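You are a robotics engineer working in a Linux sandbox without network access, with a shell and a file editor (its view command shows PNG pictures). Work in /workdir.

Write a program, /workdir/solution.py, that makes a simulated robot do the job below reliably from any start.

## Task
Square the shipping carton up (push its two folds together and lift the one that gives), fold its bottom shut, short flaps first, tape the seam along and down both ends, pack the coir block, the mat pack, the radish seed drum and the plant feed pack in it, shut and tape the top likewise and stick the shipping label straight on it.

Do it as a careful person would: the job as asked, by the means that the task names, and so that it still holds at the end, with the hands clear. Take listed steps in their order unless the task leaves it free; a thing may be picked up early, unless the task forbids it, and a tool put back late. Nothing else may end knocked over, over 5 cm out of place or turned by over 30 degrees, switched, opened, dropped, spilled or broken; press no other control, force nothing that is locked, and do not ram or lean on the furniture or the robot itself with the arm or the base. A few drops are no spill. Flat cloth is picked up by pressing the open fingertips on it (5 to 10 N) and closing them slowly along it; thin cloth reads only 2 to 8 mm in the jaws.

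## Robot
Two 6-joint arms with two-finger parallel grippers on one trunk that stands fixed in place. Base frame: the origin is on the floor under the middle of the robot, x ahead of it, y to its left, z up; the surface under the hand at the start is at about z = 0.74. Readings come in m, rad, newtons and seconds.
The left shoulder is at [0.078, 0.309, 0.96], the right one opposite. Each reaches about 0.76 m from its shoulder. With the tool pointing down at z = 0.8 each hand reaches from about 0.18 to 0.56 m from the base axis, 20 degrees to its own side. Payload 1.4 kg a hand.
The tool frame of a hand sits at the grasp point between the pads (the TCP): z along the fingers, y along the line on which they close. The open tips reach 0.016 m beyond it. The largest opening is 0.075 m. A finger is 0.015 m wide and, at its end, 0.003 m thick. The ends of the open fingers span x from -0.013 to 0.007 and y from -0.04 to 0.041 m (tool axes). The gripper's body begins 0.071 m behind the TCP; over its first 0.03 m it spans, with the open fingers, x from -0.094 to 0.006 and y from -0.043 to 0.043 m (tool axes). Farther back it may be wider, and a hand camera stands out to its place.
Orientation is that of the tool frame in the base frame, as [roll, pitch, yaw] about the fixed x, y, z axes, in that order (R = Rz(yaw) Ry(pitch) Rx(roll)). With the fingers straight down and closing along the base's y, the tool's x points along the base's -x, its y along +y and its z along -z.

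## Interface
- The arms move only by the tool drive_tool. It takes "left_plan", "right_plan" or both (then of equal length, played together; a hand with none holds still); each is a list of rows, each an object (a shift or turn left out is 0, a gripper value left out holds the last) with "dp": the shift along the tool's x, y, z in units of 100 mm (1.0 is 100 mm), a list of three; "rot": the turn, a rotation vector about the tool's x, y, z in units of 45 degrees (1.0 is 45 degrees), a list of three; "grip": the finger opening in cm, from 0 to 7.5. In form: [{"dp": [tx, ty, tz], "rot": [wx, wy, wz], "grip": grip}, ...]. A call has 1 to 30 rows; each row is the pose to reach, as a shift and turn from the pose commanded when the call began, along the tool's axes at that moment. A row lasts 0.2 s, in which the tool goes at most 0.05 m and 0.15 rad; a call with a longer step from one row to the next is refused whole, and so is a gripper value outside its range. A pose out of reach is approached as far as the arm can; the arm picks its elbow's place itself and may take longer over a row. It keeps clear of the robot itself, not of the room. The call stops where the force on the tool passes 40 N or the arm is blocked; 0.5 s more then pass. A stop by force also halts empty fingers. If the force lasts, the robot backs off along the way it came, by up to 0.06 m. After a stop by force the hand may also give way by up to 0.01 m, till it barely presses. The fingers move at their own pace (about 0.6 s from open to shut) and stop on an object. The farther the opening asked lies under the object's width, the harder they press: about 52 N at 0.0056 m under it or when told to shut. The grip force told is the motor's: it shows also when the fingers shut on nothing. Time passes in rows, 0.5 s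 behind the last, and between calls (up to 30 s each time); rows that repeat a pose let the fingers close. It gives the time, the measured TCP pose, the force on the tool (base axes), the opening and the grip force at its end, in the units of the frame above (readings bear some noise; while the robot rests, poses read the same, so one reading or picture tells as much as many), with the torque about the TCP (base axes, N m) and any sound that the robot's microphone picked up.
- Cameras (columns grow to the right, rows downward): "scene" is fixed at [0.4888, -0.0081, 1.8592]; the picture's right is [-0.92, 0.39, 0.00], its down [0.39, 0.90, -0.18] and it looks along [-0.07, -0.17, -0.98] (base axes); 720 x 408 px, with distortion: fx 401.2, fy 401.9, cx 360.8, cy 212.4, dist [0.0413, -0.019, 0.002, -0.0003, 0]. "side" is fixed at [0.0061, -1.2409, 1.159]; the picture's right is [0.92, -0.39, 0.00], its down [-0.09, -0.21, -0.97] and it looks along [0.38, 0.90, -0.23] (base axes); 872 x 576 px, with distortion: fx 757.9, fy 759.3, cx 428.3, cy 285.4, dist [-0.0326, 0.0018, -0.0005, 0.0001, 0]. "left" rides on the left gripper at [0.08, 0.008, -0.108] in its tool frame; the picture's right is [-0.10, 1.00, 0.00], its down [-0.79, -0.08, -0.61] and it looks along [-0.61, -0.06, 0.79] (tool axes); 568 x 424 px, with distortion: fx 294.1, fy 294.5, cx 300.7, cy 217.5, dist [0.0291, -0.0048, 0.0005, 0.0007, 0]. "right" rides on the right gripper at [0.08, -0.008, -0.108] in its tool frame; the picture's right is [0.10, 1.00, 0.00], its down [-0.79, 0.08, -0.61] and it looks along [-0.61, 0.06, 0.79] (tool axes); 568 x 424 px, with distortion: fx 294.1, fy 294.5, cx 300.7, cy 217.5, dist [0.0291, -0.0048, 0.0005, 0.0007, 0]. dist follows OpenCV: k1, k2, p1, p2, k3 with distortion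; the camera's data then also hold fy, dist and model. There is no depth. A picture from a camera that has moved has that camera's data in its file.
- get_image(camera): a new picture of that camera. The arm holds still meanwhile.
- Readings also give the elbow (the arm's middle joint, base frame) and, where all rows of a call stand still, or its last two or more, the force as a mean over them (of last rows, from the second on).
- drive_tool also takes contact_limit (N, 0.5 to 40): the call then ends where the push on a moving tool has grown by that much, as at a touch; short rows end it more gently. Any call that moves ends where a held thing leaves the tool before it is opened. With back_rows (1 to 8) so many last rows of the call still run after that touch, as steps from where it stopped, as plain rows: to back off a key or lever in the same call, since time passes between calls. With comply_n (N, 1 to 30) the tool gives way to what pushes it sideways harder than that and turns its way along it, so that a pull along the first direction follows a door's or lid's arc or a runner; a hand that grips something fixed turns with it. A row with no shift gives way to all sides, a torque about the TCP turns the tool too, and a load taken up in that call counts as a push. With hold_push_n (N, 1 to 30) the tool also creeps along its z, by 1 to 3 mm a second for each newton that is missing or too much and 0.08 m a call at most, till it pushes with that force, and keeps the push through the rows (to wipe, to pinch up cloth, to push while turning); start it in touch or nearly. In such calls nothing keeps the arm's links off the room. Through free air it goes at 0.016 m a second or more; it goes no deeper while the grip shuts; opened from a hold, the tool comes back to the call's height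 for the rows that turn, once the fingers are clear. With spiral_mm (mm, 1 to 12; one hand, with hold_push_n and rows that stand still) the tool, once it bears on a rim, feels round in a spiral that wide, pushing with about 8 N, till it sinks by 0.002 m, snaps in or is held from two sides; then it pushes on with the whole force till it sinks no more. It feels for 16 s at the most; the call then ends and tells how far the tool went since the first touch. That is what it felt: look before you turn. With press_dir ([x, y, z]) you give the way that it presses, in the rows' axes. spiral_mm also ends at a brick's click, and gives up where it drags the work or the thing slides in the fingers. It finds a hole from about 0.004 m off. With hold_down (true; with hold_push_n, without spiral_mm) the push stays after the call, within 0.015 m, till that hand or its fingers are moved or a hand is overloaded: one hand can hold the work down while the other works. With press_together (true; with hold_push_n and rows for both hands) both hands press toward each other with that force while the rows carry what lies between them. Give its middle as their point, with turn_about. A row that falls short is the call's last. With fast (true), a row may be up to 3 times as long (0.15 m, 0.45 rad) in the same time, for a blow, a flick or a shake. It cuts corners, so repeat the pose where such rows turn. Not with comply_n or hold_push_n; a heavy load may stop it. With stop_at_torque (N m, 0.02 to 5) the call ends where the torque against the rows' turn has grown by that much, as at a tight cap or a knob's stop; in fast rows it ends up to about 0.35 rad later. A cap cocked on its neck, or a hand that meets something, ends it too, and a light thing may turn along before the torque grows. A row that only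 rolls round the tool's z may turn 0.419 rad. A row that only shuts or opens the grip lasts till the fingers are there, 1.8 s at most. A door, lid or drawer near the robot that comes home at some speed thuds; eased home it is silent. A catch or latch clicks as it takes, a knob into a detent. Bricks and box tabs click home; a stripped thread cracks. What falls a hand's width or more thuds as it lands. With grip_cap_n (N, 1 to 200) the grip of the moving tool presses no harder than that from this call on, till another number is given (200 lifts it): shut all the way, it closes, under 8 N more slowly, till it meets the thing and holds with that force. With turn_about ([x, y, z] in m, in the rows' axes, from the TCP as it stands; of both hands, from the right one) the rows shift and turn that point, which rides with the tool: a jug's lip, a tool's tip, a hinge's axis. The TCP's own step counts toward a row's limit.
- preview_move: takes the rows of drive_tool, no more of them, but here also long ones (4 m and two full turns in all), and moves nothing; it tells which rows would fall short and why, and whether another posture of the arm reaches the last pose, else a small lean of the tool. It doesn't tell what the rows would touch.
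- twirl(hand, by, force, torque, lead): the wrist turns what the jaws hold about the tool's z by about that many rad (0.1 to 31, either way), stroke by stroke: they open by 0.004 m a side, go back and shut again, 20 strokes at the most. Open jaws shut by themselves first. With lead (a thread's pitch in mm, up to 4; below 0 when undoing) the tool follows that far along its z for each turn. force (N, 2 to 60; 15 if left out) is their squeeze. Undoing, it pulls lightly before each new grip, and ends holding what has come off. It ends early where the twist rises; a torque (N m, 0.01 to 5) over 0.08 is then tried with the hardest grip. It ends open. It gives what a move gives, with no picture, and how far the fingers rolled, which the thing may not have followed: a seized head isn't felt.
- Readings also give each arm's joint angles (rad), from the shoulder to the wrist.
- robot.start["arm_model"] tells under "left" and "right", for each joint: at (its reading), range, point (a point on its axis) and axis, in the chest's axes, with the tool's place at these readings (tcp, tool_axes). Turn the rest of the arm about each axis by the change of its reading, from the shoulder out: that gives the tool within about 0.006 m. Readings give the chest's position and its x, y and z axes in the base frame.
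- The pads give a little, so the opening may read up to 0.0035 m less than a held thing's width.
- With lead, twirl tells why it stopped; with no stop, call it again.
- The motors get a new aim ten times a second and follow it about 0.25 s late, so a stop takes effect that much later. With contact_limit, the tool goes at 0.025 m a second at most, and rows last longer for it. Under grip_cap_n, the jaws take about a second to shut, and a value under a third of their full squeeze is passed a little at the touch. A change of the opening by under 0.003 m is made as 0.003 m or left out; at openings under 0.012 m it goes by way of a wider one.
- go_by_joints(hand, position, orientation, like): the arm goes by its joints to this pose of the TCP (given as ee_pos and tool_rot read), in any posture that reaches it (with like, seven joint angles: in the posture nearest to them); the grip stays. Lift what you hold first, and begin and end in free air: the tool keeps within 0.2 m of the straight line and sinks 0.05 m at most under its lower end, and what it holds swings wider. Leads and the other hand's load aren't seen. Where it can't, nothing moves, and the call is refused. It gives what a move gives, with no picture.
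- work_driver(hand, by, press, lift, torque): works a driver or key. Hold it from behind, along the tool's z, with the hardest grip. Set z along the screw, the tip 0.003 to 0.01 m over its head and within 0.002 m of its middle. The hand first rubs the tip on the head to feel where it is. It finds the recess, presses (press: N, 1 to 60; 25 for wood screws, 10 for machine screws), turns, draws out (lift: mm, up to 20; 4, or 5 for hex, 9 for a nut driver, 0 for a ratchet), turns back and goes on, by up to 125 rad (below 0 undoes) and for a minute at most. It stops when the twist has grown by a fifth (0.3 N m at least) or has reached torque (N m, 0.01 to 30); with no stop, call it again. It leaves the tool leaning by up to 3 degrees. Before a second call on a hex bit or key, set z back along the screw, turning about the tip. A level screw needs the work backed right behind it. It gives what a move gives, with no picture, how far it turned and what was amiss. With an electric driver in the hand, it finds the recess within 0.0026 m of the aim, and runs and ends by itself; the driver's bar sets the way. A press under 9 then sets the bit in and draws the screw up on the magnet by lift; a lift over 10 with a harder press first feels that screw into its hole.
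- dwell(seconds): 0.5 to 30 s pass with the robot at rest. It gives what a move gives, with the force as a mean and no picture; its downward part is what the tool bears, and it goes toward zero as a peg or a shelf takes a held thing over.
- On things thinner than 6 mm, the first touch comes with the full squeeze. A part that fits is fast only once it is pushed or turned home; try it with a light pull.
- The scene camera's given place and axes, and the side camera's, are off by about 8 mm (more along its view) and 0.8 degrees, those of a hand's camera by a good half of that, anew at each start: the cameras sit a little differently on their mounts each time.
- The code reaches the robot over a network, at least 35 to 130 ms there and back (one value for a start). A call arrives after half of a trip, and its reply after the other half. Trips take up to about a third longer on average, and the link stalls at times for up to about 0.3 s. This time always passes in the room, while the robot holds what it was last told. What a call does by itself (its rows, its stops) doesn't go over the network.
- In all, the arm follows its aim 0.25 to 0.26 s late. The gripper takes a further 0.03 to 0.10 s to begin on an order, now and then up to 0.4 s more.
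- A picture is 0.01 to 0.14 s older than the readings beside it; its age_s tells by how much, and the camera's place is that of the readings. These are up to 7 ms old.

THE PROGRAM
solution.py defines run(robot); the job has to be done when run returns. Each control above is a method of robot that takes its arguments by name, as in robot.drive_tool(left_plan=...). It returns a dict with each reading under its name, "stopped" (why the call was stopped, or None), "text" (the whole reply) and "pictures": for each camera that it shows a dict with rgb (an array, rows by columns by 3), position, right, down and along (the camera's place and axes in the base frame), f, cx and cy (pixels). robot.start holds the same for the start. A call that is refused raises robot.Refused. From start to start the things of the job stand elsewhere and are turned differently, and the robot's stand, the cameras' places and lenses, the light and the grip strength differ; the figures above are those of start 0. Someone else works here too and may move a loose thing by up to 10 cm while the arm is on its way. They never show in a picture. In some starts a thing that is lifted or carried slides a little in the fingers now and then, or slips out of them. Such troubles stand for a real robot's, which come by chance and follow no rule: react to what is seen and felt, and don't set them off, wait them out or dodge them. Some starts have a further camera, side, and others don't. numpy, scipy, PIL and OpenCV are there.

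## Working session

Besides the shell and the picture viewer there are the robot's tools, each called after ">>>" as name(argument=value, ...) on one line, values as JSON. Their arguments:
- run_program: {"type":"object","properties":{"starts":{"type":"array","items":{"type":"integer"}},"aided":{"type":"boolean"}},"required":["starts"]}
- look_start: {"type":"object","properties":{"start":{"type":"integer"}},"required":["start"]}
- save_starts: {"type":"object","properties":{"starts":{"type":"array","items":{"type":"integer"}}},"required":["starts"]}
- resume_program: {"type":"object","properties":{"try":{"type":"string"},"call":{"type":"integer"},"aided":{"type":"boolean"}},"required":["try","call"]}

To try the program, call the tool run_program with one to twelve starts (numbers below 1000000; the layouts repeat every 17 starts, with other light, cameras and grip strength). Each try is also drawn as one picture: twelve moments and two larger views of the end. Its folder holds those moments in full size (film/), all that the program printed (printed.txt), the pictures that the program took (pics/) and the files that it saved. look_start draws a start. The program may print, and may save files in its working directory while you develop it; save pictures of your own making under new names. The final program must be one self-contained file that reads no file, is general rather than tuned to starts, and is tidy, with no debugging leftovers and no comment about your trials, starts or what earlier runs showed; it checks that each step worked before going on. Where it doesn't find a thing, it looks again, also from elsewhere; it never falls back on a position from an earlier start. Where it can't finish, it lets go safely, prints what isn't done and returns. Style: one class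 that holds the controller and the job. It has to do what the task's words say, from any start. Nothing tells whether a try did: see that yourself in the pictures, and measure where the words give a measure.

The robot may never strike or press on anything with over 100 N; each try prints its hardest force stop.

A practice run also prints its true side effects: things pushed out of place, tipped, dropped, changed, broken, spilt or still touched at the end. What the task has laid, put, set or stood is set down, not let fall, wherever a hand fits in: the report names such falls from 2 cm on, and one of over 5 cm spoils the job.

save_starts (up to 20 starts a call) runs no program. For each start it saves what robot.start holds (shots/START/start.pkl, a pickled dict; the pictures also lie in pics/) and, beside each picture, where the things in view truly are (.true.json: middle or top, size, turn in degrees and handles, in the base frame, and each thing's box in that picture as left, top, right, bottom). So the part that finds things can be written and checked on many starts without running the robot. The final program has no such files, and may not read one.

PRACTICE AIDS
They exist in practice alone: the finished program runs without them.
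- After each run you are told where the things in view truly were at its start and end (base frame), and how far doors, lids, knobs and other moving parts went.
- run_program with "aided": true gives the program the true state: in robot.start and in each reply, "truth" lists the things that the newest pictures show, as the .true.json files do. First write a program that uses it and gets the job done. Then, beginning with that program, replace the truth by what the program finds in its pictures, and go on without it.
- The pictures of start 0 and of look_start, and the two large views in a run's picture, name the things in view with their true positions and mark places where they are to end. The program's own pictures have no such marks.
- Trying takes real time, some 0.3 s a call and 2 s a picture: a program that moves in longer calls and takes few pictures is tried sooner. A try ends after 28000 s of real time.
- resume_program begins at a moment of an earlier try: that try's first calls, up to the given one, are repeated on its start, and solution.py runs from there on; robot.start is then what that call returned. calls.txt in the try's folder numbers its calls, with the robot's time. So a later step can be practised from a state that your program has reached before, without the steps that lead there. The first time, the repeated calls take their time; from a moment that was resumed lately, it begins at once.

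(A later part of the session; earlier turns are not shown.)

```bash
cd /workdir && cat > b.py <<'E'
from off import *
for r in ('087_start23','087_start13','081_start4','081_start0'):
  M=marks(r)
  for a,b in zip(M,M[1:]):
    name=pickle.loads(zlib.decompress(open(f'runs/{r}/mark_{b}.pk','rb').read()))[1]
    if 'tipping' not in name: continue
    s=mark(r,a); rate=s.rate; out=[]
    def rt(*a,**k):
        o=rate(*a,**k); out.append(o[0])
        if len(out)==2: raise SystemError
        return o
    s.rate=rt
    try: s.tumble(s.work)
    except SystemError: pass
    c=s.things['carton']; yaw=wrap(heading(c.R[:,2])-45,180)-45; n=rot(Z,yaw)[:,1]
    log(r,name[-6:],round(yaw),'R',n@out[0].ways[0].R,out[0].room,out[0].gap,'L',-n@out[1].ways[0].R,out[1].room,out[1].gap,out[1].ways[0].R[:,0])
    if r=='087_start23' or 1:
      for h,o in zip(('right','left'),out):
        b=o.balls; log('      ',h,'table',mm((b[...,2]-b[...,3]-s.table_z).min(1)),'all',mm(s.clearance(h,b,(),('carton','arm'))),'room',true_inverse(np.array([w.p for w in o.ways]),np.array([w.R for w in o.ways]),h,s.arms[h].error)[1].round(2))
E
python3 b.py; grep -n "^def leaning" -A6 src/00_geometry.py; grep -n "^TIP\|^Q_LOW\|^STIFF" src/00_geometry.py
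```

```text
087_start23 ts end -20 R [-0.259, 0.0, 0.966] 0.211 0.059 L [0.37, -0.083, 0.925] 0.307 0.058 [-0.679, -0.142, 0.72]
       right table 54,74,95,106,99,83,61 all 59,71,93,111,104,88,66 room [0.21, 0.26, 0.38, 0.45, 0.32, 0.24, 0.22]
       left table 59,79,107,119,102,75,53 all 64,84,103,107,97,78,58 room [0.31, 0.31, 0.31, 0.31, 0.31, 0.31, 0.31]
087_start23 bottom -24 R [-0.342, 0.0, 0.94] 0.173 0.022 L [0.278, -0.257, 0.925] 0.249 0.031 [-0.941, 0.107, 0.321]
       right table 62,82,89,83,66,39,17 all 54,54,89,88,71,44,22 room [0.17, 0.18, 0.33, 0.5, 0.31, 0.18, 0.18]
       left table 78,98,111,107,83,51,29 all 72,84,89,82,65,41,31 room [0.31, 0.31, 0.31, 0.31, 0.31, 0.26, 0.25]
087_start23 bottom -19 R [-0.259, 0.0, 0.966] 0.171 0.024 L [0.278, -0.257, 0.925] 0.249 0.031 [-0.947, 0.027, 0.321]
       right table 51,71,76,71,56,38,19 all 56,69,77,76,61,43,24 room [0.17, 0.29, 0.39, 0.46, 0.33, 0.22, 0.21]
       left table 77,97,110,107,83,51,29 all 75,85,89,82,64,41,31 room [0.31, 0.31, 0.31, 0.31, 0.31, 0.26, 0.25]
087_start13 ts end -19 R [-0.174, 0.0, 0.985] 0.22 0.047 L [0.37, -0.083, 0.925] 0.306 0.04 [-0.675, -0.162, 0.72]
       right table 42,62,81,94,91,81,60 all 47,67,86,99,96,86,65 room [0.22, 0.34, 0.43, 0.42, 0.33, 0.26, 0.24]
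       left table 59,79,107,118,101,73,51 all 40,54,67,75,66,58,40 room [0.31, 0.31, 0.31, 0.31, 0.31, 0.31, 0.31]
087_start13 bottom -22 R [-0.259, 0.0, 0.966] 0.221 0.019 L [0.278, -0.257, 0.925] 0.306 0.034 [-0.943, 0.081, 0.321]
       right table 48,68,74,70,56,36,14 all 53,54,79,75,61,41,19 room [0.22, 0.23, 0.36, 0.47, 0.32, 0.22, 0.22]
       left table 77,97,110,107,83,51,29 all 54,72,85,85,70,54,34 room [0.31, 0.31, 0.31, 0.31, 0.31, 0.31, 0.31]
081_start4 ts end -15 R [-0.174, 0.0, 0.985] 0.266 0.047 L [0.113, -0.362, 0.925] 0.281 0.027 [-0.975, 0.15, -0.163]
       right table 42,62,81,95,94,80,59 all 47,67,86,100,99,85,64 room [0.29, 0.38, 0.49, 0.43, 0.35, 0.29, 0.27]
       left table 107,127,155,168,152,121,99 all 36,56,83,96,80,49,27 room [0.28, 0.28, 0.28, 0.28, 0.28, 0.29, 0.29]
081_start4 bottom -19 R [-0.259, 0.0, 0.966] 0.233 0.024 L [0.324, -0.614, 0.72] 0.506 0.018 [-0.794, -0.071, -0.604]
       right table 55,75,75,70,56,38,19 all 60,77,80,75,61,43,24 room [0.24, 0.36, 0.47, 0.53, 0.37, 0.25, 0.23]
       left table 82,102,111,108,84,53,31 all 75,91,96,88,64,34,18 room [0.54, 0.54, 0.53, 0.52, 0.51, 0.51, 0.51]
081_start0 ts end -28 R [-0.259, 0.0, 0.966] 0.262 0.056 L [0.5, -0.296, 0.814] 0.366 0.023 [-0.999, -0.039, -0.0]
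       right table 54,74,94,107,102,83,61 all 56,56,77,105,80,64,65 room [0.26, 0.27, 0.38, 0.5, 0.37, 0.28, 0.26]
       left table 106,126,154,167,152,121,99 all 30,50,78,91,76,45,23 room [0.4, 0.4, 0.39, 0.38, 0.37, 0.37, 0.37]
081_start0 bottom -31 R [-0.259, 0.0, 0.966] 0.146 0.02 L [0.5, -0.663, 0.557] 0.727 0.022 [-1.0, 0.023, -0.0]
       right table 46,67,75,75,64,35,15 all 24,24,54,80,69,40,20 room [0.15, 0.15, 0.28, 0.43, 0.33, 0.18, 0.15]
       left table 104,124,137,133,109,78,56 all 62,80,91,87,66,40,22 room [0.87, 0.83, 0.77, 0.76, 0.74, 0.73, 0.76]
115:def leaning(way, tilt, roll):
116-    """Tool axes with the fingers tilted from straight down toward a heading; roll is the heading of the gripper's back."""
117-    return rot(Z, way) @ rot(Y, -np.asarray(tilt)) @ rot(Z, roll - way) @ DOWN
118-
119-
120-def by_tip(point, R, grip=None, push=ZERO):
121-    return Way(point - R @ TIP, R, grip, push)
103:Q_LOW = vec(-2.583, -1.535, 0.035, -1.535, 0.035, -2.059)
105:STIFFNESS = vec(80, 80, 80, 10, 10, 10)
108:TIP, TIP_RADIUS = vec(-0.002, 0, 0.011), 0.005
```

```bash
cd /workdir && cat > b.py <<'E'
from off import *
s=mark('087_start23',431); work=s.work; carton=s.things['carton']; turn=90
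parts=vec(0, 0, 0.22, 0.5, 0.78, 1, 1)
for yaw0,yaw1 in ((-24,-24),(-35,-35),(-45,-45),(-10,-10)):
  frames = rot(Z, yaw0 + parts * (yaw1 - yaw0)); R0=rot(Z,yaw0+24)@carton.R
  turned, across = frames @ rot(Y, parts * turn) @ frames[0].T @ R0, frames[..., 1]
  points = np.vstack([lattice(plate) for plate in carton_plates(carton).values()])
  lows = (turned @ points.T)[:, 2].min(1) - vec(0, 0.02, 0.02, 0.02, 0.02, 0.02, -0.002)
  middles = np.c_[carton.p[:2] + parts[:, None] * (work.spot - carton.p[:2]), s.table_z - lows]
  axles, reach = middles + 0.012 * turned[..., 1], (WIDTH / 2 + CARD + TIP_RADIUS) * across
  print('yaw',yaw0)
  for start in (40,50,60,70,80):
    o=''
    for slant in (0,10,20):
      R = frames @ rot(Y, start + parts * turn) @ rot(X, - 90) @ rot(Y, slant)
      q,room=true_inverse(axles-reach-R@TIP,R,'right',s.arms['right'].error); g=s.clearance('right',s.balls('right',q,.075),(),('carton','arm'))
      k=room.argmin(); j=np.minimum(q[k]-Q_LOW,Q_HIGH-q[k]).argmin()
      o+=f' | {slant}: r {room[0]:.2f},{room[3]:.2f},{room[-1]:.2f} j{j+1} g {mm(g[[0,3,-1]])}'
    print(start,o)
E
python3 b.py; ./Q 077_start1/ 'tipping the carton onto its bottom' 2>/dev/null | head -12 | cut -c1-160; grep -c ">> tipping" runs/07[127]*/log.txt runs/08[17]*/log.txt | grep -v ":0" | tr '\n' ' ' | sed 's/runs.//g; s/.log.txt//g'
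```

```text
yaw -24
40  | 0: r -0.79,-0.43,-0.60 j4 g -6,38,-24 | 10: r -0.56,0.21,-0.03 j4 g 0,62,-5 | 20: r -0.27,0.33,0.35 j4 g 21,89,16
50  | 0: r -0.75,-0.40,-0.59 j4 g 0,36,-13 | 10: r -0.41,0.26,-0.07 j4 g 14,61,3 | 20: r -0.04,0.40,0.28 j4 g 33,88,20
60  | 0: r -0.70,-0.38,-0.58 j4 g 6,38,-1 | 10: r -0.27,0.29,-0.14 j4 g 27,62,11 | 20: r 0.14,0.46,0.21 j3 g 45,88,25
70  | 0: r -0.66,-0.37,-0.58 j4 g 13,42,10 | 10: r -0.15,0.30,-0.23 j4 g 40,64,14 | 20: r 0.20,0.48,0.15 j5 g 60,89,19
80  | 0: r -0.62,-0.37,-0.59 j4 g 11,49,8 | 10: r -0.05,0.28,-0.36 j4 g 35,69,10 | 20: r 0.25,0.40,0.10 j4 g 62,91,12
yaw -35
40  | 0: r -0.95,-0.58,-0.80 j4 g -34,15,-24 | 10: r -0.67,0.03,-0.36 j4 g -6,39,-5 | 20: r -0.28,0.21,0.20 j4 g 15,53,16
50  | 0: r -0.91,-0.56,-0.79 j4 g -29,17,-13 | 10: r -0.55,0.06,-0.39 j4 g 4,49,3 | 20: r -0.10,0.25,0.14 j4 g 19,66,20
60  | 0: r -0.87,-0.54,-0.79 j4 g -24,20,-1 | 10: r -0.44,0.07,-0.44 j4 g 13,59,11 | 20: r 0.07,0.29,0.04 j4 g 25,80,25
70  | 0: r -0.83,-0.54,-0.79 j4 g -19,21,10 | 10: r -0.34,0.06,-0.51 j4 g 21,64,14 | 20: r 0.12,0.33,-0.12 j4 g 33,83,19
80  | 0: r -0.79,-0.54,-0.79 j4 g -14,22,8 | 10: r -0.26,0.02,-0.59 j4 g 27,66,10 | 20: r 0.15,0.36,-0.33 j4 g 43,77,12
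yaw -45
40  | 0: r -0.96,-0.67,-0.96 j4 g -34,8,-24 | 10: r -0.60,-0.04,-0.60 j4 g -6,17,-5 | 20: r -0.15,0.16,-0.12 j4 g 13,35,16
50  | 0: r -0.93,-0.66,-0.96 j4 g -29,9,-17 | 10: r -0.51,-0.03,-0.63 j4 g 4,22,3 | 20: r -0.00,0.18,-0.19 j4 g 28,41,20
60  | 0: r -0.91,-0.66,-0.96 j4 g -25,8,-13 | 10: r -0.44,-0.04,-0.67 j4 g 11,28,11 | 20: r 0.12,0.19,-0.29 j4 g 28,48,25
70  | 0: r -0.89,-0.66,-0.96 j4 g -22,6,-9 | 10: r -0.38,-0.08,-0.73 j4 g 12,34,14 | 20: r 0.12,0.21,-0.42 j4 g 29,53,19
80  | 0: r -0.88,-0.68,-0.96 j4 g -20,3,-4 | 10: r -0.33,-0.14,-0.79 j4 g 14,40,10 | 20: r 0.12,0.22,-0.57 j4 g 31,48,12
yaw -10
40  | 0: r -0.56,-0.26,-0.38 j4 g 47,38,-24 | 10: r -0.21,0.30,0.13 j4 g 44,62,-5 | 20: r -0.00,0.45,0.22 j4 g 48,76,16
50  | 0: r -0.52,-0.24,-0.37 j4 g 35,36,-13 | 10: r -0.04,0.26,0.10 j4 g 54,61,3 | 20: r 0.25,0.40,0.17 j5 g 70,76,20
60  | 0: r -0.48,-0.22,-0.37 j4 g 24,38,-1 | 10: r 0.12,0.23,0.07 j5 g 46,62,11 | 20: r 0.32,0.34,0.13 j5 g 67,77,25
70  | 0: r -0.44,-0.21,-0.37 j4 g 16,42,10 | 10: r 0.28,0.19,0.04 j5 g 40,64,14 | 20: r 0.40,0.29,0.10 j5 g 65,79,14
80  | 0: r -0.41,-0.20,-0.37 j4 g 11,49,8 | 10: r 0.33,0.16,0.01 j5 g 35,69,10 | 20: r 0.49,0.24,-0.28 j4 g 62,83,-12
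072_start12:2 077_start1:3 077_start14:4 081_start0:2 081_start11:2 081_start15:2 081_start16:4 081_start2:3 081_start3:2 081_start4:2 087_start10:2 087_start13:2 087_start23:3 087_start28:2 087_start5:2 087_start8:2 
```

```bash
cd /workdir && cat > b.py <<'E'
from ed import *
sub('''        frames = rot(Z, yaw + parts * (work.yaw - yaw))
''','''        frames = rot(Z, yaw + parts * (work.yaw + turn / 9 - yaw))
''')
sub('''grid(range(50, 81, 5), *[range(0, 31, 5)] * 2))''','''grid(range(50, 91, 5), range(4, 27, 2), range(10, 31, 5)))''')
sub('''((slant / 15) ** 2).mean(1), ignore=("carton", "arm"))[0]
        R = leaning(*(a[:, None] for a in grid(range(-90, -40, 10), range(40, 90, 10), range(0, 360, 30))))
        effort, R = (4 * R[:, 0, 1, 1]) ** 2 + (3 * R[:, 0, 1, 0] + 0.6) ** 2, frames @ R
        pivot = self.rate("left", axles + reach - R @ TIP, R, 0.0, effort, ignore=("carton", "arm"))[0]
        log('turn', start[drive.index], first[drive.index], last[drive.index], drive.cost, pivot.cost)
''','''((first / 14) ** 4 + (last / 20) ** 2)[:, 0], **limits)[0]
        way, tilt, roll, dip = (a[:, None] for a in grid(range(-90, -40, 10), range(40, 90, 10), range(0, 360, 15), (0, 10, 20)))
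        R = leaning(way, tilt - dip * np.linspace(0, 1, len(parts)) ** 3, roll)
        effort, R = (5 * R[:, 0, 1, 1]) ** 2 + (3 * R[:, 0, 1, 0] + 0.6) ** 2 + dip[:, 0] / 60, frames @ R
        pivot = self.rate("left", axles + reach - R @ TIP, R, 0.0, effort, **limits)[0]
        log('turn', start[drive.index], first[drive.index], last[drive.index], drive.room, drive.gap, -across[0] @ pivot.ways[0].R, dip[pivot.index], pivot.room, pivot.gap)
''')
sub('''        start, first, last = (a''','''        limits = {"ignore": ("carton", "arm"), "ample": 0.02, "spare": 0.2}
        start, first, last = (a''')
sub('''Two fingertips of the right hand drive it, the left hand is the pivot.''','''Two fingertips of the right hand drive it, the left hand is the pivot. They hold only if they stand nearly square on the card.''')
E
python3 b.py; cat > b.py <<'E'
from off import *
import time
for r in ('087_start23','087_start13','081_start4','081_start0','087_start8','077_start14'):
  M=marks(r); k=0
  for a,b in zip(M,M[1:]):
    name=pickle.loads(zlib.decompress(open(f'runs/{r}/mark_{b}.pk','rb').read()))[1]
    if 'tipping' not in name or k: continue
    k=1; s=mark(r,a); s.rehearsal=Record(room=1,gap=1,apart=1,balls=[],boxes=[],carton=s.things['carton'])
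    print(r, wrap(heading(s.things['carton'].R[:,2])-45,180)-45,s.work); t=time.time(); s.tumble(s.work); s.tumble(s.work)
print(time.time()-t)
E
python3 b.py
```

```text
087_start23 -20.346319636599503 namespace(spot=array([ 0.425, -0.03 ]), yaw=np.float64(-24.0))
turn [75] [10] [10] 0.095 0.041 [0.379, -0.003, 0.925] [0] 0.2 0.024
turn [65] [12] [10] 0.101 0.016 [0.342, 0.0, 0.94] [10] 0.315 0.022
087_start13 -18.69374200764139 namespace(spot=array([ 0.425, -0.03 ]), yaw=np.float64(-24.0))
turn [60] [10] [10] 0.129 0.05 [0.342, -0.0, 0.94] [0] 0.276 0.018
turn [65] [8] [10] 0.106 0.016 [0.342, 0.0, 0.94] [20] 0.312 0.02
081_start4 -15.273425037093673 namespace(spot=array([0.44, 0.  ]), yaw=-22)
turn [60] [8] [10] 0.151 0.045 [0.326, -0.192, 0.925] [10] 0.188 0.017
turn [65] [8] [10] 0.134 0.016 [0.654, 0.061, 0.754] [20] 0.416 0.017
081_start0 -27.757145573859333 namespace(spot=array([ 0.425, -0.06 ]), yaw=np.float64(-32.0))
turn [75] [10] [10] 0.133 0.041 [0.393, -0.257, 0.883] [10] 0.316 0.018
turn [65] [10] [10] 0.139 0.016 [-0.242, -0.242, 0.94] [20] 0.163 0.014
087_start8 -17.926959436015466 namespace(spot=array([0.44, 0.06]), yaw=-22)
turn [80] [6] [10] 0.185 0.022 [0.469, -0.026, 0.883] [0] 0.31 0.016
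turn [55] [10] [20] 0.18 0.022 [0.379, -0.003, 0.925] [10] 0.155 0.021
077_start14 -19.67839446266595 namespace(spot=array([ 0.425, -0.03 ]), yaw=np.float64(-24.0))
turn [65] [10] [10] 0.104 0.047 [0.342, -0.0, 0.94] [0] 0.303 0.039
turn [65] [8] [10] 0.096 0.016 [0.24, -0.04, 0.97] [10] 0.166 0.02
0.8699009418487549
```

```bash
cd /workdir && python3 - <<'E'
from ed import *
sub('(last / 20) ** 2','(last / 35) ** 2')
E
grep -n "^def search" -A42 src/25_looks.py; ls runs/087_start23/view04[67]*
```

```text
116:def search(views, looks, z, allowed, yaws=range(0, 360, 15)):
117-    """The pose at which the pictures look most like a thing, among the places that are allowed."""
118-    random, (colour, points) = np.random.default_rng(3), looks[0]
119-    size = max(norm(part[:, :2]).max() for _, part in looks)
120-    x, y = grid(np.arange(0, 1.2, 0.005), np.arange(-0.9, 0.9, 0.005))
121-    seeds = np.c_[x, y, 0 * x + z + points[0, 2]]
122-    seeds = seeds[likeness(views, [(colour, ZERO[None])], np.c_[seeds, x])[0] > 0.5]
123-    if not len(seeds):
124-        return Record(p=ZERO, score=0, seen=0)
125-    yaw = random.choice(yaws, 40000)
126-    poses = np.c_[random.choice(seeds, 40000) - apply(rot(Z, yaw), random.choice(points, 40000)), yaw]
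127-    poses[:, 2] = z
128-    poses = poses[allowed(poses[:, :3])][:5000]
129-    if len(poses) < 8:
130-        return Record(p=ZERO, score=0, seen=0)
131-    for step, kept in zip(np.geomspace(0.004 + size / 15, 0.0004, 9), (24, 12, 8, 4, 4, 4, 4, 4, 1)):
132-        score, seen = likeness(views, looks, poses)
133-        order = np.argsort(-score * allowed(poses[:, :3]))
134-        best = poses[order[:kept]]
135-        poses = np.vstack([best, random.choice(best, 60 * kept) + random.normal(0, step, (60 * kept, 4)) * (1, 1, 0, 1 / size / DEG)])
136-    return Record(p=best[0, :3], R=rot(Z, best[0, 3]), score=score[order[0]], seen=seen[order[0]])
137-
138-
139-def trace(view, good):
140-    """The pose near a known one at which the silhouette of one of the goods is sharpest; shadows are soft and do not mislead it."""
141-    boxes = solid(good)
142-    if is_round(good):
143-        boxes = [Box(boxes[0].centre, boxes[0].half * (0.98, 0.26, 1), rot(Z, angle)) for angle in range(0, 180, 30)]
144-    which, local, normal = outline(view, boxes, 0.004)
145-    points, best, grazing = spots(boxes, which, local) - good.p, np.zeros(4), int(unit(view.p - good.p)[2] < 0.55)
146-    for step, count in ((vec(0.0015, 0.0015, 0.0015, 3), (14, 14, 5 * grazing, 4)), (vec(0.0004, 0.0004, 0.0004, 0.6), (4, 4, 3 * grazing, 4))):
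147-        moves = best + step * np.column_stack(grid(*[range(-n, n + 1) for n in count]))
148-        pixels = project(view, (good.p + moves[:, :3])[:, None] + points @ rot(Z, -moves[:, 3]))
149-        outer, inner = (sample(view.tints, pixels + side * normal) for side in (1.5, -1.5))
150-        shown = sample(view.open, pixels + 3 * normal)
151-        score = (np.tanh(norm(outer - inner) ** 2 / 0.025) * shown).sum(1) / np.maximum(shown.sum(1), 0.6 * len(points))
152-        best = moves[score.argmax()]
153-    return changed(good, p=good.p + best[:3], R=rot(Z, best[3]) @ good.R, score=score.max())
runs/087_start23/view0460_scene.pk
runs/087_start23/view0471_left.pk
runs/087_start23/view0473_right.pk
runs/087_start23/view0474_scene.pk
runs/087_start23/view0479_left.pk
```

```bash
cd /workdir && cat > b.py <<'E'
from off import *
import time,re
rs=np.random.default_rng(0); tot=Counter()
def triples(r):
    F=views(r); out=[]
    for m in marks(r)[1:]:
        f=[x for x in F if m-7<int(re.findall(r'view(\d+)',x)[0])<=m][-3:]
        if len(f)==3: out.append((m,f))
    return out
for r in ('087_start23','087_start13','081_start4','087_start10'):
  T=triples(r)
  for m,f in [T[k] for k in rs.choice(len(T)-3*('23' in r),6,replace=False)]:
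    V=[load(x)[1] for x in f]; s=mark(r,m); c=s.things['carton']
    g=changed(c,p=c.p+rs.uniform(.05,.11)*rot(Z,rs.uniform(0,360))[:,0],R=rot(Z,rs.uniform(-25,25))@c.R)
    points = np.vstack([lattice(plate._replace(half=plate.half * (0.93, 0.93, 0)), 3)[::3] for plate in carton_plates(g).values()])
    found = search(V, [("card", points @ g.R.T)], g.p[2], lambda p: norm(p - g.p) < .2, range(-90, 90, 10))
    re_=(24,14,8,5,3); t=time.time()
    A=s.fit_carton(V, changed(g, p=found.p, R=found.R @ g.R) if found.score else g, re_)
    B=s.fit_carton(V,g,(70,50,35)+re_)
    C=max((s.fit_carton(V,changed(g,p=g.p+vec(x,y,0)),(50,35)+re_) for x,y in product((-.06,0,.06),repeat=2)),key=lambda f:f.score)
    C2=s.fit_carton(V,changed(C,angle=g.angle,flaps=g.flaps),(35,)+re_)
    o=''
    for k,f in zip('ABCD',(A,B,C,C2)):
        ok=norm(f.p-c.p)<.008 and abs(wrap(unspin(f.R@c.R.T)[2]/DEG))<4; tot[k]+=ok; o+=f' {k}{"+" if ok else "-"}{f.score:.2f}'
    print(r,m,f'{c.score:.2f}',o,round(time.time()-t,1))
print(tot)
E
python3 b.py
```

```text
087_start23 183 0.95  A+0.95 B+0.95 C+0.95 D+0.95 1.8
087_start23 315 0.69  A+0.72 B+0.69 C+0.72 D+0.72 2.5
087_start23 291 0.81  A+0.81 B-0.25 C+0.81 D+0.81 2.4
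087_start23 223 0.84  A+0.85 B+0.85 C+0.85 D+0.85 2.4
087_start23 100 0.92  A+0.92 B+0.91 C+0.92 D+0.92 1.8
087_start23 409 0.77  A+0.77 B+0.77 C+0.77 D+0.77 2.2
087_start13 577 0.73  A+0.73 B+0.73 C+0.73 D+0.73 2.2
087_start13 450 0.73  A+0.73 B+0.73 C+0.73 D+0.73 2.2
087_start13 222 0.80  A+0.80 B+0.80 C+0.81 D+0.80 2.4
087_start13 551 0.73  A+0.75 B+0.75 C+0.74 D+0.75 2.1
087_start13 312 0.68  A+0.69 B+0.71 C+0.71 D+0.69 2.5
087_start13 406 0.70  A+0.69 B+0.69 C+0.69 D+0.69 2.1
081_start4 694 0.92  A+0.91 B+0.91 C+0.91 D+0.91 2.1
081_start4 335 0.89  A+0.89 B+0.89 C+0.89 D+0.89 2.5
081_start4 520 0.85  A+0.86 B+0.86 C+0.86 D+0.85 2.1
081_start4 472 0.82  A+0.83 B+0.83 C+0.83 D+0.83 2.2
081_start4 141 0.92  A+0.90 B+0.90 C+0.90 D+0.90 1.8
081_start4 120 0.94  A+0.95 B+0.95 C+0.95 D+0.95 1.8
087_start10 502 0.80  A+0.80 B+0.80 C+0.80 D+0.80 2.1
087_start10 872 0.82  A+0.81 B+0.81 C+0.81 D+0.81 1.8
087_start10 524 0.76  A+0.77 B+0.76 C+0.77 D+0.76 2.1
087_start10 718 0.80  A+0.80 B-0.17 C+0.81 D+0.80 2.1
087_start10 811 0.86  A+0.86 B+0.86 C+0.86 D+0.86 1.8
087_start10 572 0.83  A+0.83 B-0.14 C+0.83 D+0.83 2.2
Counter({'A': np.int64(24), 'C': np.int64(24), 'D': np.int64(24), 'B': np.int64(21)})
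```

```bash
cd /workdir && cat > b.py <<'E'
from off import *
r='087_start23'; L=[load(f'runs/{r}/view{x}.pk') for x in ('0471_left','0473_right','0474_scene')]; V=[v for _,v in L]; s=L[-1][0]; g=mark(r,453).things['carton']
re_=(24,14,8,5,3)
F=[s.fit_carton(V,changed(g,p=g.p+vec(x,y,0)),(50,35)+re_) for x,y in product((-.06,0,.06),repeat=2)]
for f in F: log(f.score,f.p,heading(f.R[:,2]),f.angle)
b=max(F,key=lambda f:f.score); ims=[]
for v in V:
    im=masked(v)
    for c,col in ((b,(255,0,0)),(mark(r,475).things['carton'],(0,0,255))):
        B=solid(c); w,l,n=outline(v,B); dots(im,project(v,spots(B,w,l)),col)
    ims.append(im)
mont(ims,3,500)
E
python3 b.py
```

```text
0.012 [0.37, -0.097, 0.847] 73.767 88.815
0.072 [0.439, -0.033, 0.847] 74.729 88.849
0.07 [0.402, 0.007, 0.847] 57.729 88.826
0.106 [0.479, -0.065, 0.848] 91.284 88.802
0.116 [0.464, -0.047, 0.847] 63.739 88.936
0.154 [0.459, -0.031, 0.847] 51.688 88.764
0.714 [0.538, -0.094, 0.847] 52.836 88.954
0.716 [0.538, -0.094, 0.847] 52.871 88.962
0.084 [0.505, 0.036, 0.848] 91.621 88.79
```

View /workdir/v/a.png

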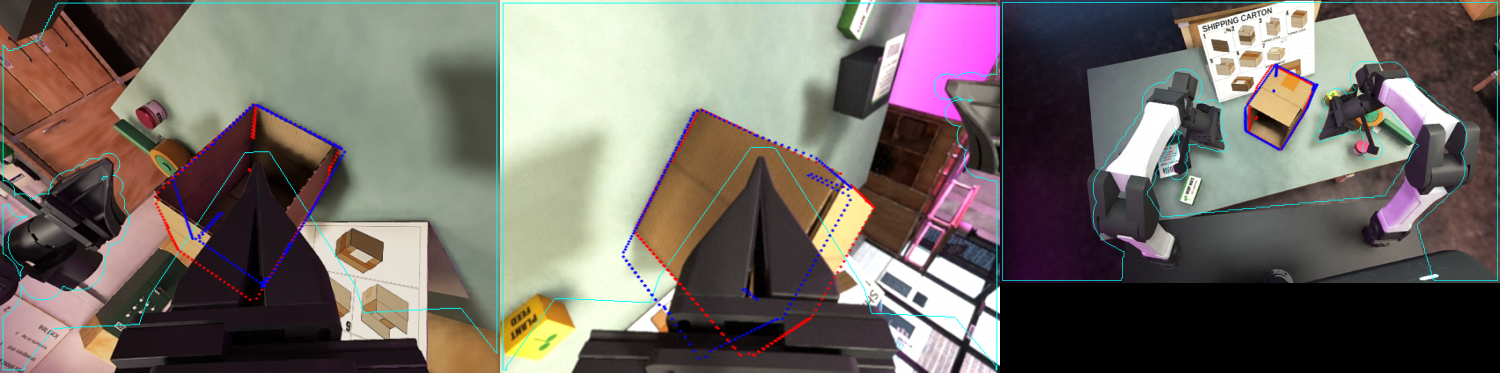

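```bash
cd /workdir && cat > b.py <<'E'
from ed import *
sub('''            log('   guesses', [round''','''            if max(fit.score for fit in fits) < 0.65:
                fits += [self.fit_carton(views, changed(guess, p=guess.p + vec(x, y, 0)), (50, 35, *reaches))
                         for guess, x, y in product((expected, before), *[(-0.06, 0, 0.06)] * 2)]
            log('   guesses', [round''')
put('plain_grasp','''    def plain_grasp(self, place):
        """A grasp of the gun's handle that serves where it lies and at a place. Closing askew, the pads turn the gun square."""
        gun = self.things["gun"]
        tilt, flip, skew, along = grid(range(-20, 66, 5), (0, 180), range(-30, 31, 10), (0.015, -0.02))
        holds, turns = leaning(flip, tilt, flip), np.stack([gun.R @ rot(Z, skew), *[[place.R] * len(skew)] * 2], 1)
        p = vec(gun.p, place.p, place.p + 0.03 * Z) + along[:, None, None] * vec(gun.R[:, 0], *[place.R[:, 0]] * 2)
        best = self.rate("right", p, turns @ holds[:, None], 0.06, (tilt / 50) ** 2 + (skew / 15) ** 2 + 2 * (along < 0),
                         ("table",), ("gun", "arm"), ample=0.02, spare=0.2)[0]
        return changed(best, place=place, hold=Way(along[best.index] * X, holds[best.index]), skew=skew[best.index])

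    def gun_places(self, yaws):
        """Places for the gun on the right, beginning with its own, and how far they are from the work and from the goods."""
        gun = self.things["gun"]
        x, y, yaw = grid(np.arange(0.1, 0.6, 0.02), np.arange(-0.8, -0.2, 0.02), yaws)
        return np.vstack([gun.p, np.c_[x, y, 0 * x + gun.p[2]]]), np.vstack([[gun.R], rot(Z, yaw)])
''')
E
echo; cat src/40_look.py | sed -n 1,125p; grep -n '"gun"' -A4 src/25_looks.py | head -30; grep -n "def fallen_looks" -A16 src/25_looks.py
```

```text
    # ------------------------------------------------------------ looking

    def look(self, camera):
        if camera in SIDE:
            self.wait(0.5)
        return self.view(camera, self.robot.get_image(camera=camera)["pictures"][camera])

    def view(self, camera, picture):
        """A picture with its camera's data and a mask of the pixels that the robot does not hide."""
        view = Record(camera=camera, maps={}, rgb=np.ascontiguousarray(picture["rgb"], np.uint8),
                      K=vec((picture["f"], 0, picture["cx"]), (0, picture.get("fy", picture["f"]), picture["cy"]), Z),
                      dist=np.array(picture.get("dist", np.zeros(5)), float), p=np.array(picture["position"], float),
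                      R=spin(unspin(np.column_stack([picture["right"], picture["down"], picture["along"]]))))
        view.given = view.p, view.R
        if camera in SIDE:
            if camera not in self.lenses:
                p, R = self.read_pose(camera)
                self.lenses[camera] = changed(view, rgb=view.rgb[..., 0] * 0, p=R.T @ (view.p - p), R=R.T @ view.R)
            R = view.R @ self.lenses[camera].R.T
            view.q = inverse(view.p - R @ self.lenses[camera].p, R, camera)[0]
        self.locate(view)
        hidden = np.zeros(view.rgb.shape[:2], np.uint8)
        if camera in SIDE:
            p, R = true_forward(view.q, camera, self.arms[camera].error)
            for part in gripper_outline(self.gap(camera)):
                cv2.fillConvexPoly(hidden, cv2.convexHull(project(view, p + part @ R.T).astype(np.int32)), 1)
            hidden = cv2.dilate(hidden, np.ones((15, 15) if self.mounts[camera].any() else (35, 35), np.uint8))
        for hand in set(SIDE) - {camera}:
            balls = self.balls(hand, self.joints(hand), self.gap(hand))
            for pixel, depth, radius in zip(project(view, balls[:, :3]), (balls[:, :3] - view.p) @ view.R[:, 2], balls[:, 3]):
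                if depth > 0.06:
                    cv2.circle(hidden, pixel.astype(int).tolist(), int(view.K[0, 0] * (radius + 0.01) / depth), 1, -1)
        view.open = np.float32(np.pad(1 - hidden[3:-3, 3:-3], 3) * (nearness(view, ROBOT_BODY[:1]) == 0))
        return changed(view, nearness=0 * view.open, tints=relative_tints(view, self.table_z), warmth=warmth(view.rgb))

    def locate(self, view, error=None, mount=None):
        """Sets a view's camera where the calibration says that it is."""
        mount = self.mounts[view.camera] if mount is None else mount
        p, R = view.given
        if view.camera in SIDE:
            lens = self.lenses[view.camera]
            p, R = true_forward(view.q, view.camera, self.arms[view.camera].error if error is None else error)
            p, R = p + R @ lens.p, R @ lens.R
        view.p, view.R = p + R @ mount[:3], R @ spin(mount[3:])
        return view

    def survey_poses(self, hand, count):
        """Varied postures from which a hand's camera sees the flat carton; the first shows the most of it."""
        carton, lens, random = self.things["carton"], self.lenses[hand], np.random.default_rng(1)
        yaw, tilt, roll, distance, along, across = random.uniform((-180, 0, -180, 0.17, -0.1, -0.06),
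                                                                  (180, 50, 180, 0.42, 0.1, 0.06), (6000, 6)).T
        sight = rot(Z, yaw) @ rot(Y, -tilt) @ DOWN @ rot(Z, roll)
        R = sight @ rot(Y, 22)
        p = carton.p + np.c_[along, across] @ carton.R.T[:2] - distance[:, None] * sight[..., 2] - R @ lens.p
        q, room = true_inverse(p, R, hand, self.arms[hand].error)
        rim = vec(*[(a, b, 0) for a in (-0.18, 0.18) for b in (-0.1, 0, 0.1)],
                  *[(a, b, 0) for b in (-0.125, 0.125) for a in (-0.14, 0, 0.14)]) @ carton.R.T + carton.p
        column, row = np.moveaxis(project(lens, (rim - p[:, None]) @ R) - lens.K[:2, 2], -1, 0)
        seen = (np.abs(column + 15) < 250) & (row > -190) & (row < np.minimum(np.abs(column + 15) * 1.5 - 80, 90))
        keep = np.flatnonzero((room > 0.15) & (seen.reshape(-1, 4, 3).any(2).sum(1) >= 3))[:700]
        keep = keep[self.clearance(hand, self.balls(hand, q[keep], 0)) > 0.055]
        if len(keep) < count:
            raise Trouble("the carton cannot be looked at")
        chosen = [keep[np.argmax(seen[keep].sum(1) - tilt[keep] / 30 - np.abs(q[keep, 5]))]]
        apart = norm((q[:, None][keep] - q[keep]) * vec(2, 2, 2, 1.2, 1.2, 0.8))
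        while len(chosen) < count:
            chosen.append(keep[apart[np.searchsorted(keep, chosen)].min(0).argmax()])
        tour = [chosen.pop(0)]
        while chosen:
            chosen.sort(key=lambda k: np.abs(q[k] - q[tour[-1]]).max())
            tour.append(chosen.pop(0))
        return [Way(p[k], R[k], 0.0) for k in tour]

    def calibrate(self, views, loose=0.03):
        """Fits the errors of arms and cameras, the table's height and the flat carton's place to its outline."""
        carton, table_z = self.things["carton"], self.table_z
        plates = list(carton_plates(carton).values())
        arm_spread = np.r_[vec(1, 1, 1, 4, 2, 2) * DEG, [0.005] * 3, [0.6 * DEG] * 3, 0.08]
        usual = vec(0, 0.5, 1.8, 0.84, 1.57, 0)
        mount_spread = np.r_[[0.004] * 3, [0.4 * DEG] * 3]
        spread = np.r_[arm_spread, arm_spread, mount_spread, mount_spread, 2 * mount_spread, [loose] * 3, 3 * loose]

        def adopt(x):
            for hand, error in zip(SIDE, x[:26].reshape(2, 13).copy()):
                error[6:9] += forward(usual, hand)[0] - true_forward(usual, hand, error * (np.arange(13) // 3 != 2))[0]
                self.arms[hand].error = error
            self.mounts = dict(zip(self.mounts, x[26:44].reshape(3, 6)))
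            self.table_z = table_z + x[46]
            self.things["carton"] = changed(carton, p=carton.p + x[44:47], R=spin(x[47] * Z) @ carton.R)
            for view in views:
                self.locate(view)
            return self.things["carton"]

        def misses(x):
            now = adopt(x)
            return np.concatenate([((project(view, now.p + points @ now.R.T) - found) * normal).sum(1)
                                   for view, points, found, normal in matches])

        x = np.zeros(len(spread))
        for reach in (80, 60, 40, 25, 12, 6, 4, 3):
            now, matches = adopt(x), []
            boxes = placed(plates, now.p, now.R)
            for view in views:
                which, local, normal = outline(view, boxes)
                pixels = project(view, spots(boxes, which, local))
                offset, fall = find_steps(view, pixels, normal, reach if view.camera in SIDE else min(reach, 10))
                good = fall > 0.2
                matches.append((view, spots(plates, which, local)[good], (pixels + offset[:, None] * normal)[good], normal[good]))
            x = improve(misses, x, spread, reach / 4, 0.15)
        return np.mean(np.abs(misses(x)) < 1.5)

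    def aim_camera(self, hand, point, sight, distance):
        """Turns a hand's camera on a point, along about that line of sight."""
        random = np.random.default_rng(self.seed)
        off = random.normal(0, 1, (3000, 3)) * random.uniform(0, 0.4, (3000, 1))
        line, far = unit(unit(sight) + off), random.uniform(0.85, 1.5, 3000)
        R = leaning(heading(line), np.arccos(-line[:, 2]) / DEG, heading(line) + random.normal(0, 50, 3000)) @ rot(Y, 26)
        p = point - (distance * far)[:, None] * line - R @ self.lenses[hand].p
        cost = (norm(off) / 0.3) ** 2 + (3 * far - 3) ** 2 + 0.5 * np.abs(inverse(p, R, hand)[0][:, 5])
        self.travel(**{hand: self.rate(hand, p[:, None], R[:, None], 0.0, cost, ample=0.06)[0].ways[0]._replace(grip=0.0)})

37:    "gun": [("green", rim(0.112, 0.016, 0.012, -0.012)), ("green", circle(0.028, 0.029, ROLL)), ("orange", circle(0.042, 0.025, ROLL))],
38-    "coir block": [("brown", rim(0.081, 0.048, 0.004, 0.031)), ("white", rim(0.054, 0.033, 0.032))],
39-    "mat pack": [("white", rim(0.09, 0.038, 0.028)), ("white green", rim(0.091, 0.046, 0.003, 0.028)),
40-                 ("-white dark", rim(0.108, 0.064, 0.028))],
41-    "radish seed drum": [("red", np.vstack([circle(0.012, 0.044), circle(0.023, 0.044)])), ("-red", circle(0.03, 0.04))],
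--
46:SURE = {"leaflet": 0.5, "carton": 0.72, "table": 0.45, "feeder": 0.72, "gun": 0.72,
47-        "coir block": 0.66, "mat pack": 0.66, "radish seed drum": 0.72, "plant feed pack": 0.66}
48-
49-
50-def fallen_looks(name):
50:def fallen_looks(name):
51-    """Size and looks of one of the goods, for each other way in which it may lie after a fall."""
52-    a, b, c = GOODS[name]
53-    if "drum" in name:
54-        ring, axle = circle(1, 0)[:13] @ rot(X, -90), a / 2 * Z
55-        return [(vec(a, c, b), [("red", axle + a / 2 * ring + 0.018 * Y), ("-red table", axle + a / 2 * ring - 0.006 * Y),
56-                                ("-red", axle + (a / 2 + 0.004) * ring + 0.028 * Y)])]
57-    body = {"coir block": "brown white", "mat pack": "green white", "plant feed pack": "yellow orange"}[name]
58-    return [(size, [(body, rim(*size[:2] - 0.005, 0.004, size[2])), (body, rim(*size[:2] / 2, size[2])), ("-" + body, rim(*size[:2] + 0.012, size[2]))])
59-            for size in vec((a, b, c), (a, c, b), (b, c, a))]
60-
61-
62-def is_round(good):
63-    return "drum" in good.kind and good.size[0] == good.size[1]
64-
65-
66-def relative_tints(view, z):
```

```bash
cd /workdir && cat > b.py <<'E'
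from ed import *
sub('''            log('   guesses', [round''','''            if max(fit.score for fit in fits) < 0.65:
                fits += [self.fit_carton(views, changed(guess, p=guess.p + vec(x, y, 0)), (50, 35, *reaches))
                         for guess, x, y in product((expected, before), *[(-0.06, 0, 0.06)] * 2)]
            log('   guesses', [round''')
sub("[round(fit.score, 2) for fit in fits])","[round(fit.score, 2) for fit in fits[:7]], max(fit.score for fit in fits))")
put('plain_grasp','''    def plain_grasp(self, place):
        """A grasp of the gun's handle that serves where it lies and at a place. Closing askew, the pads turn the gun square."""
        gun = self.things["gun"]
        tilt, flip, skew, along = grid(range(-20, 66, 5), (0, 180), range(-30, 31, 10), (0.015, -0.02))
        holds, turns = leaning(flip, tilt, flip), np.stack([gun.R @ rot(Z, skew), [place.R] * len(skew)], 1)
        p = vec(gun.p, place.p) + along[:, None, None] * vec(gun.R[:, 0], place.R[:, 0])
        best = self.rate("right", p, turns @ holds[:, None], 0.06, (tilt / 50) ** 2 + np.abs(skew) / 5 + 3 * (along < 0) + flip / 90,
                         ("table",), ("gun", "arm", *GOODS), [solid(gun)[1:], solid(place)[1:]], 0.012, 0.2)[0]
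        return changed(best, place=place, hold=Way(along[best.index] * X, holds[best.index]), skew=skew[best.index])
''')
put('shift_gun','''    def shift_gun(self, place):
        """Lays the gun down at a place or, if no one grasp will do for that, as nearly so as one will."""
        gun = self.things["gun"]
        stops = [changed(place, p=place.p + part * (gun.p - place.p), R=rot(Z, turn) @ place.R)
                 for turn, part in product(sorted(range(-165, 181, 15), key=abs), (0, 0.3, 0.6))]
        stops = [stop for stop in stops if min(self.free_room(stop.p + GUN_BALLS[:, :3] @ stop.R.T, ("gun",)) - GUN_BALLS[:, 3]) > 0.012]
        best = cheapest(self.plain_grasp, [place] + stops, 12)
        log('   shift gun', best.place is place, best.place.p, heading(best.place.R[:, 0]), best.hold.R[:, 2], best.skew, best.cost, best.room, best.gap)
        self.take_gun(best.hold, best.skew)
        self.put_down("right", best.place)
''')
put('take_gun','''    def take_gun(self, grasp, skew=0):
        def way_to(gun):
            return Way(gun.p + gun.R @ grasp.p, gun.R @ rot(Z, skew) @ grasp.R)

        self.travel(right=self.raised("right", way_to(self.things["gun"])._replace(grip=0.06), 0.06))
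        gun = self.confirm("gun", "right")
        self.move(0.06, right=way_to(gun))
        self.grasp("right", "gun", grasp, 0.022)
        self.gun_home = self.gun_home or gun
        self.bear_gun(grasp)
        self.move(0.08, right=self.raised("right", way_to(gun), 0.05))
''')
sub('np.min([self.zone_gap(points), self.inside_table(points), *[box','np.min([self.inside_table(points), *[box')
sub('gap = (self.free_room(centres, ("gun", *GOODS)) - radii).min(1)','gap = (np.minimum(self.free_room(centres, ("gun", *GOODS)), self.zone_gap(centres)) - radii).min(1)')
sub('''        gap = np.min([self.free_room(around, (name,)).min(1)] + [norm(spots - self.things[other].p) - 0.085
                                                                 for other in GOODS if other in self.things and other != name], 0)
''','''        gap = np.min([self.free_room(around, (name,)).min(1), self.zone_gap(around).min(1),
                      *[norm(spots - self.things[other].p) - 0.085 for other in GOODS if other in self.things and other != name]], 0)
''')
E
python3 b.py; grep -n "free_room" src/*.py | cut -c1-90; cat > b.py <<'E'
from off import *
def go(s,place):
    def tg(*a): raise SystemError
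    s.take_gun=tg
    try: s.shift_gun(place)
    except SystemError: pass
    except Trouble as e: print(e)
r='087_start5'; s=mark(r,marks(r)[-1]); g=s.things['gun']; print(g.p,heading(g.R[:,0])); s.zones['work']=s.rehearse(Packer.closing_steps,s.work); go(s,s.plan_parking())
for n in (0,1,2,3,4,5,6,7,8,9,10,11,12,13,14,15,16,23,28,32,35):
    s=full(n); L=log; log=lambda *a:0; s.plan_work(); s.plan_squaring(); p=s.plan_parking(); log=L; print(n,s.work.spot,s.work.yaw,round(s.zones['work'].cost,1),round(s.zones['squaring'].cost,1),end=' '); go(s,p) if p is not s.things['gun'] else print()
E
time python3 b.py 2>&1 | grep -v "^turn\|   carry\|   fold\|   roll\|   hover\|   landed\|check tape"
```

```text
src/30_control.py:231:    def free_room(self, points, ignore):
src/70_tape.py:41:        gap = (np.minimum(self.free_room(centres, ("gun", *GOODS)), self
src/70_tape.py:56:        stops = [stop for stop in stops if min(self.free_room(stop.p + G
src/75_goods.py:97:        gap = np.min([self.free_room(around, (name,)).min(1), self.zone
[ 0.69  -0.322  0.774] 130.57350082406066
   park True [0.46, -0.5, 0.774] 60.0 0.026 0.496 0.052
   shift gun True [0.46, -0.5, 0.774] 60.0 [-0.643, 0.0, -0.766] 10 25.037 0.09 -0.009
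Traceback (most recent call last):
  File "/workdir/b.py", line 10, in <module>
    s=full(n); L=log; log=lambda *a:0; s.plan_work(); s.plan_squaring(); p=s.plan_parking(); log=L; print(n,s.work.spot,s.work.yaw,round(s.zones['work'].cost,1),round(s.zones['squaring'].cost,1),end=' '); go(s,p) if p is not s.things['gun'] else print()
                                       ~~~~~~~~~~~^^
  File "/workdir/lib.py", line 2043, in plan_work
    self.zones["work"] = best = cheapest(lambda work: self.rehearse(Packer.closing_steps, work),
                                ~~~~~~~~^^^^^^^^^^^^^^^^^^^^^^^^^^^^^^^^^^^^^^^^^^^^^^^^^^^^^^^^
  File "/workdir/lib.py", line 296, in cheapest
    plans.append(plan(choice))
                 ~~~~^^^^^^^^
  File "/workdir/lib.py", line 2043, in <lambda>
    self.zones["work"] = best = cheapest(lambda work: self.rehearse(Packer.closing_steps, work),
                                                      ~~~~~~~~~~~~~^^^^^^^^^^^^^^^^^^^^^^^^^^^^
  File "/workdir/lib.py", line 777, in rehearse
    steps(twin, choice)
    ~~~~~^^^^^^^^^^^^^^
  File "/workdir/lib.py", line 2028, in closing_steps
    self.hold_flaps()
    ~~~~~~~~~~~~~~~^^
  File "/workdir/lib.py", line 1569, in hold_flaps
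    start = min(np.mean([carton.flaps[wall, lid.end] for wall in walls]), 60)
                         ~~~~~~~~~~~~^^^^^^^^^^^^^^^
KeyError: ('back', -1)
real	2m30.668s
user	2m28.940s
sys	0m0.299s
```

```bash
cd /workdir && python3 - <<'E'
from ed import *
sub('yaw=min(-21 + 100 * y, -22) + turn)','yaw=np.clip(-21 + 100 * y, -36, -22) + turn)')
sub('keep = keep[np.argsort(cost[keep])[:600]]','keep = keep[np.argsort(cost[keep])[:min(600, 2000 // q.shape[1])]]')
E
cat > b.py <<'E'
from off import *
import time
def go(s,place):
    def tg(*a): raise SystemError
    s.take_gun=tg
    try: s.shift_gun(place)
    except SystemError: pass
    except Trouble as e: print(e)
for n in eval(sys.argv[1]):
    t=time.time(); s=full(n); s.__class__=Dev; L=log; log=lambda *a:0; s.plan_work(); s.plan_squaring(); p=s.plan_parking(); log=L; w=s.zones['work']
    print(n,int(time.time()-t),'s',s.work.spot,s.work.yaw,round(w.cost,1),mm((w.room,w.gap,w.apart)),w.why['r'],round(s.zones['squaring'].cost,1),end=' '); go(s,p) if p is not s.things['gun'] else print()
E
(python3 b.py 0,1,2,3,4,5,6,7,8,9 > /tmp/a1 2>&1 &  python3 b.py 10,11,12,13,14,15,16,23,28,32,35 > /tmp/a2 2>&1; wait); cat /tmp/a1 /tmp/a2 | sed 's/shift gun//; s/0\./\./g; s/, /,/g' | cut -c1-150
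```

```text
Still running in the background as job /tmp/bash_jobs.1000/a0d78f21b539 (pid 19451).
```

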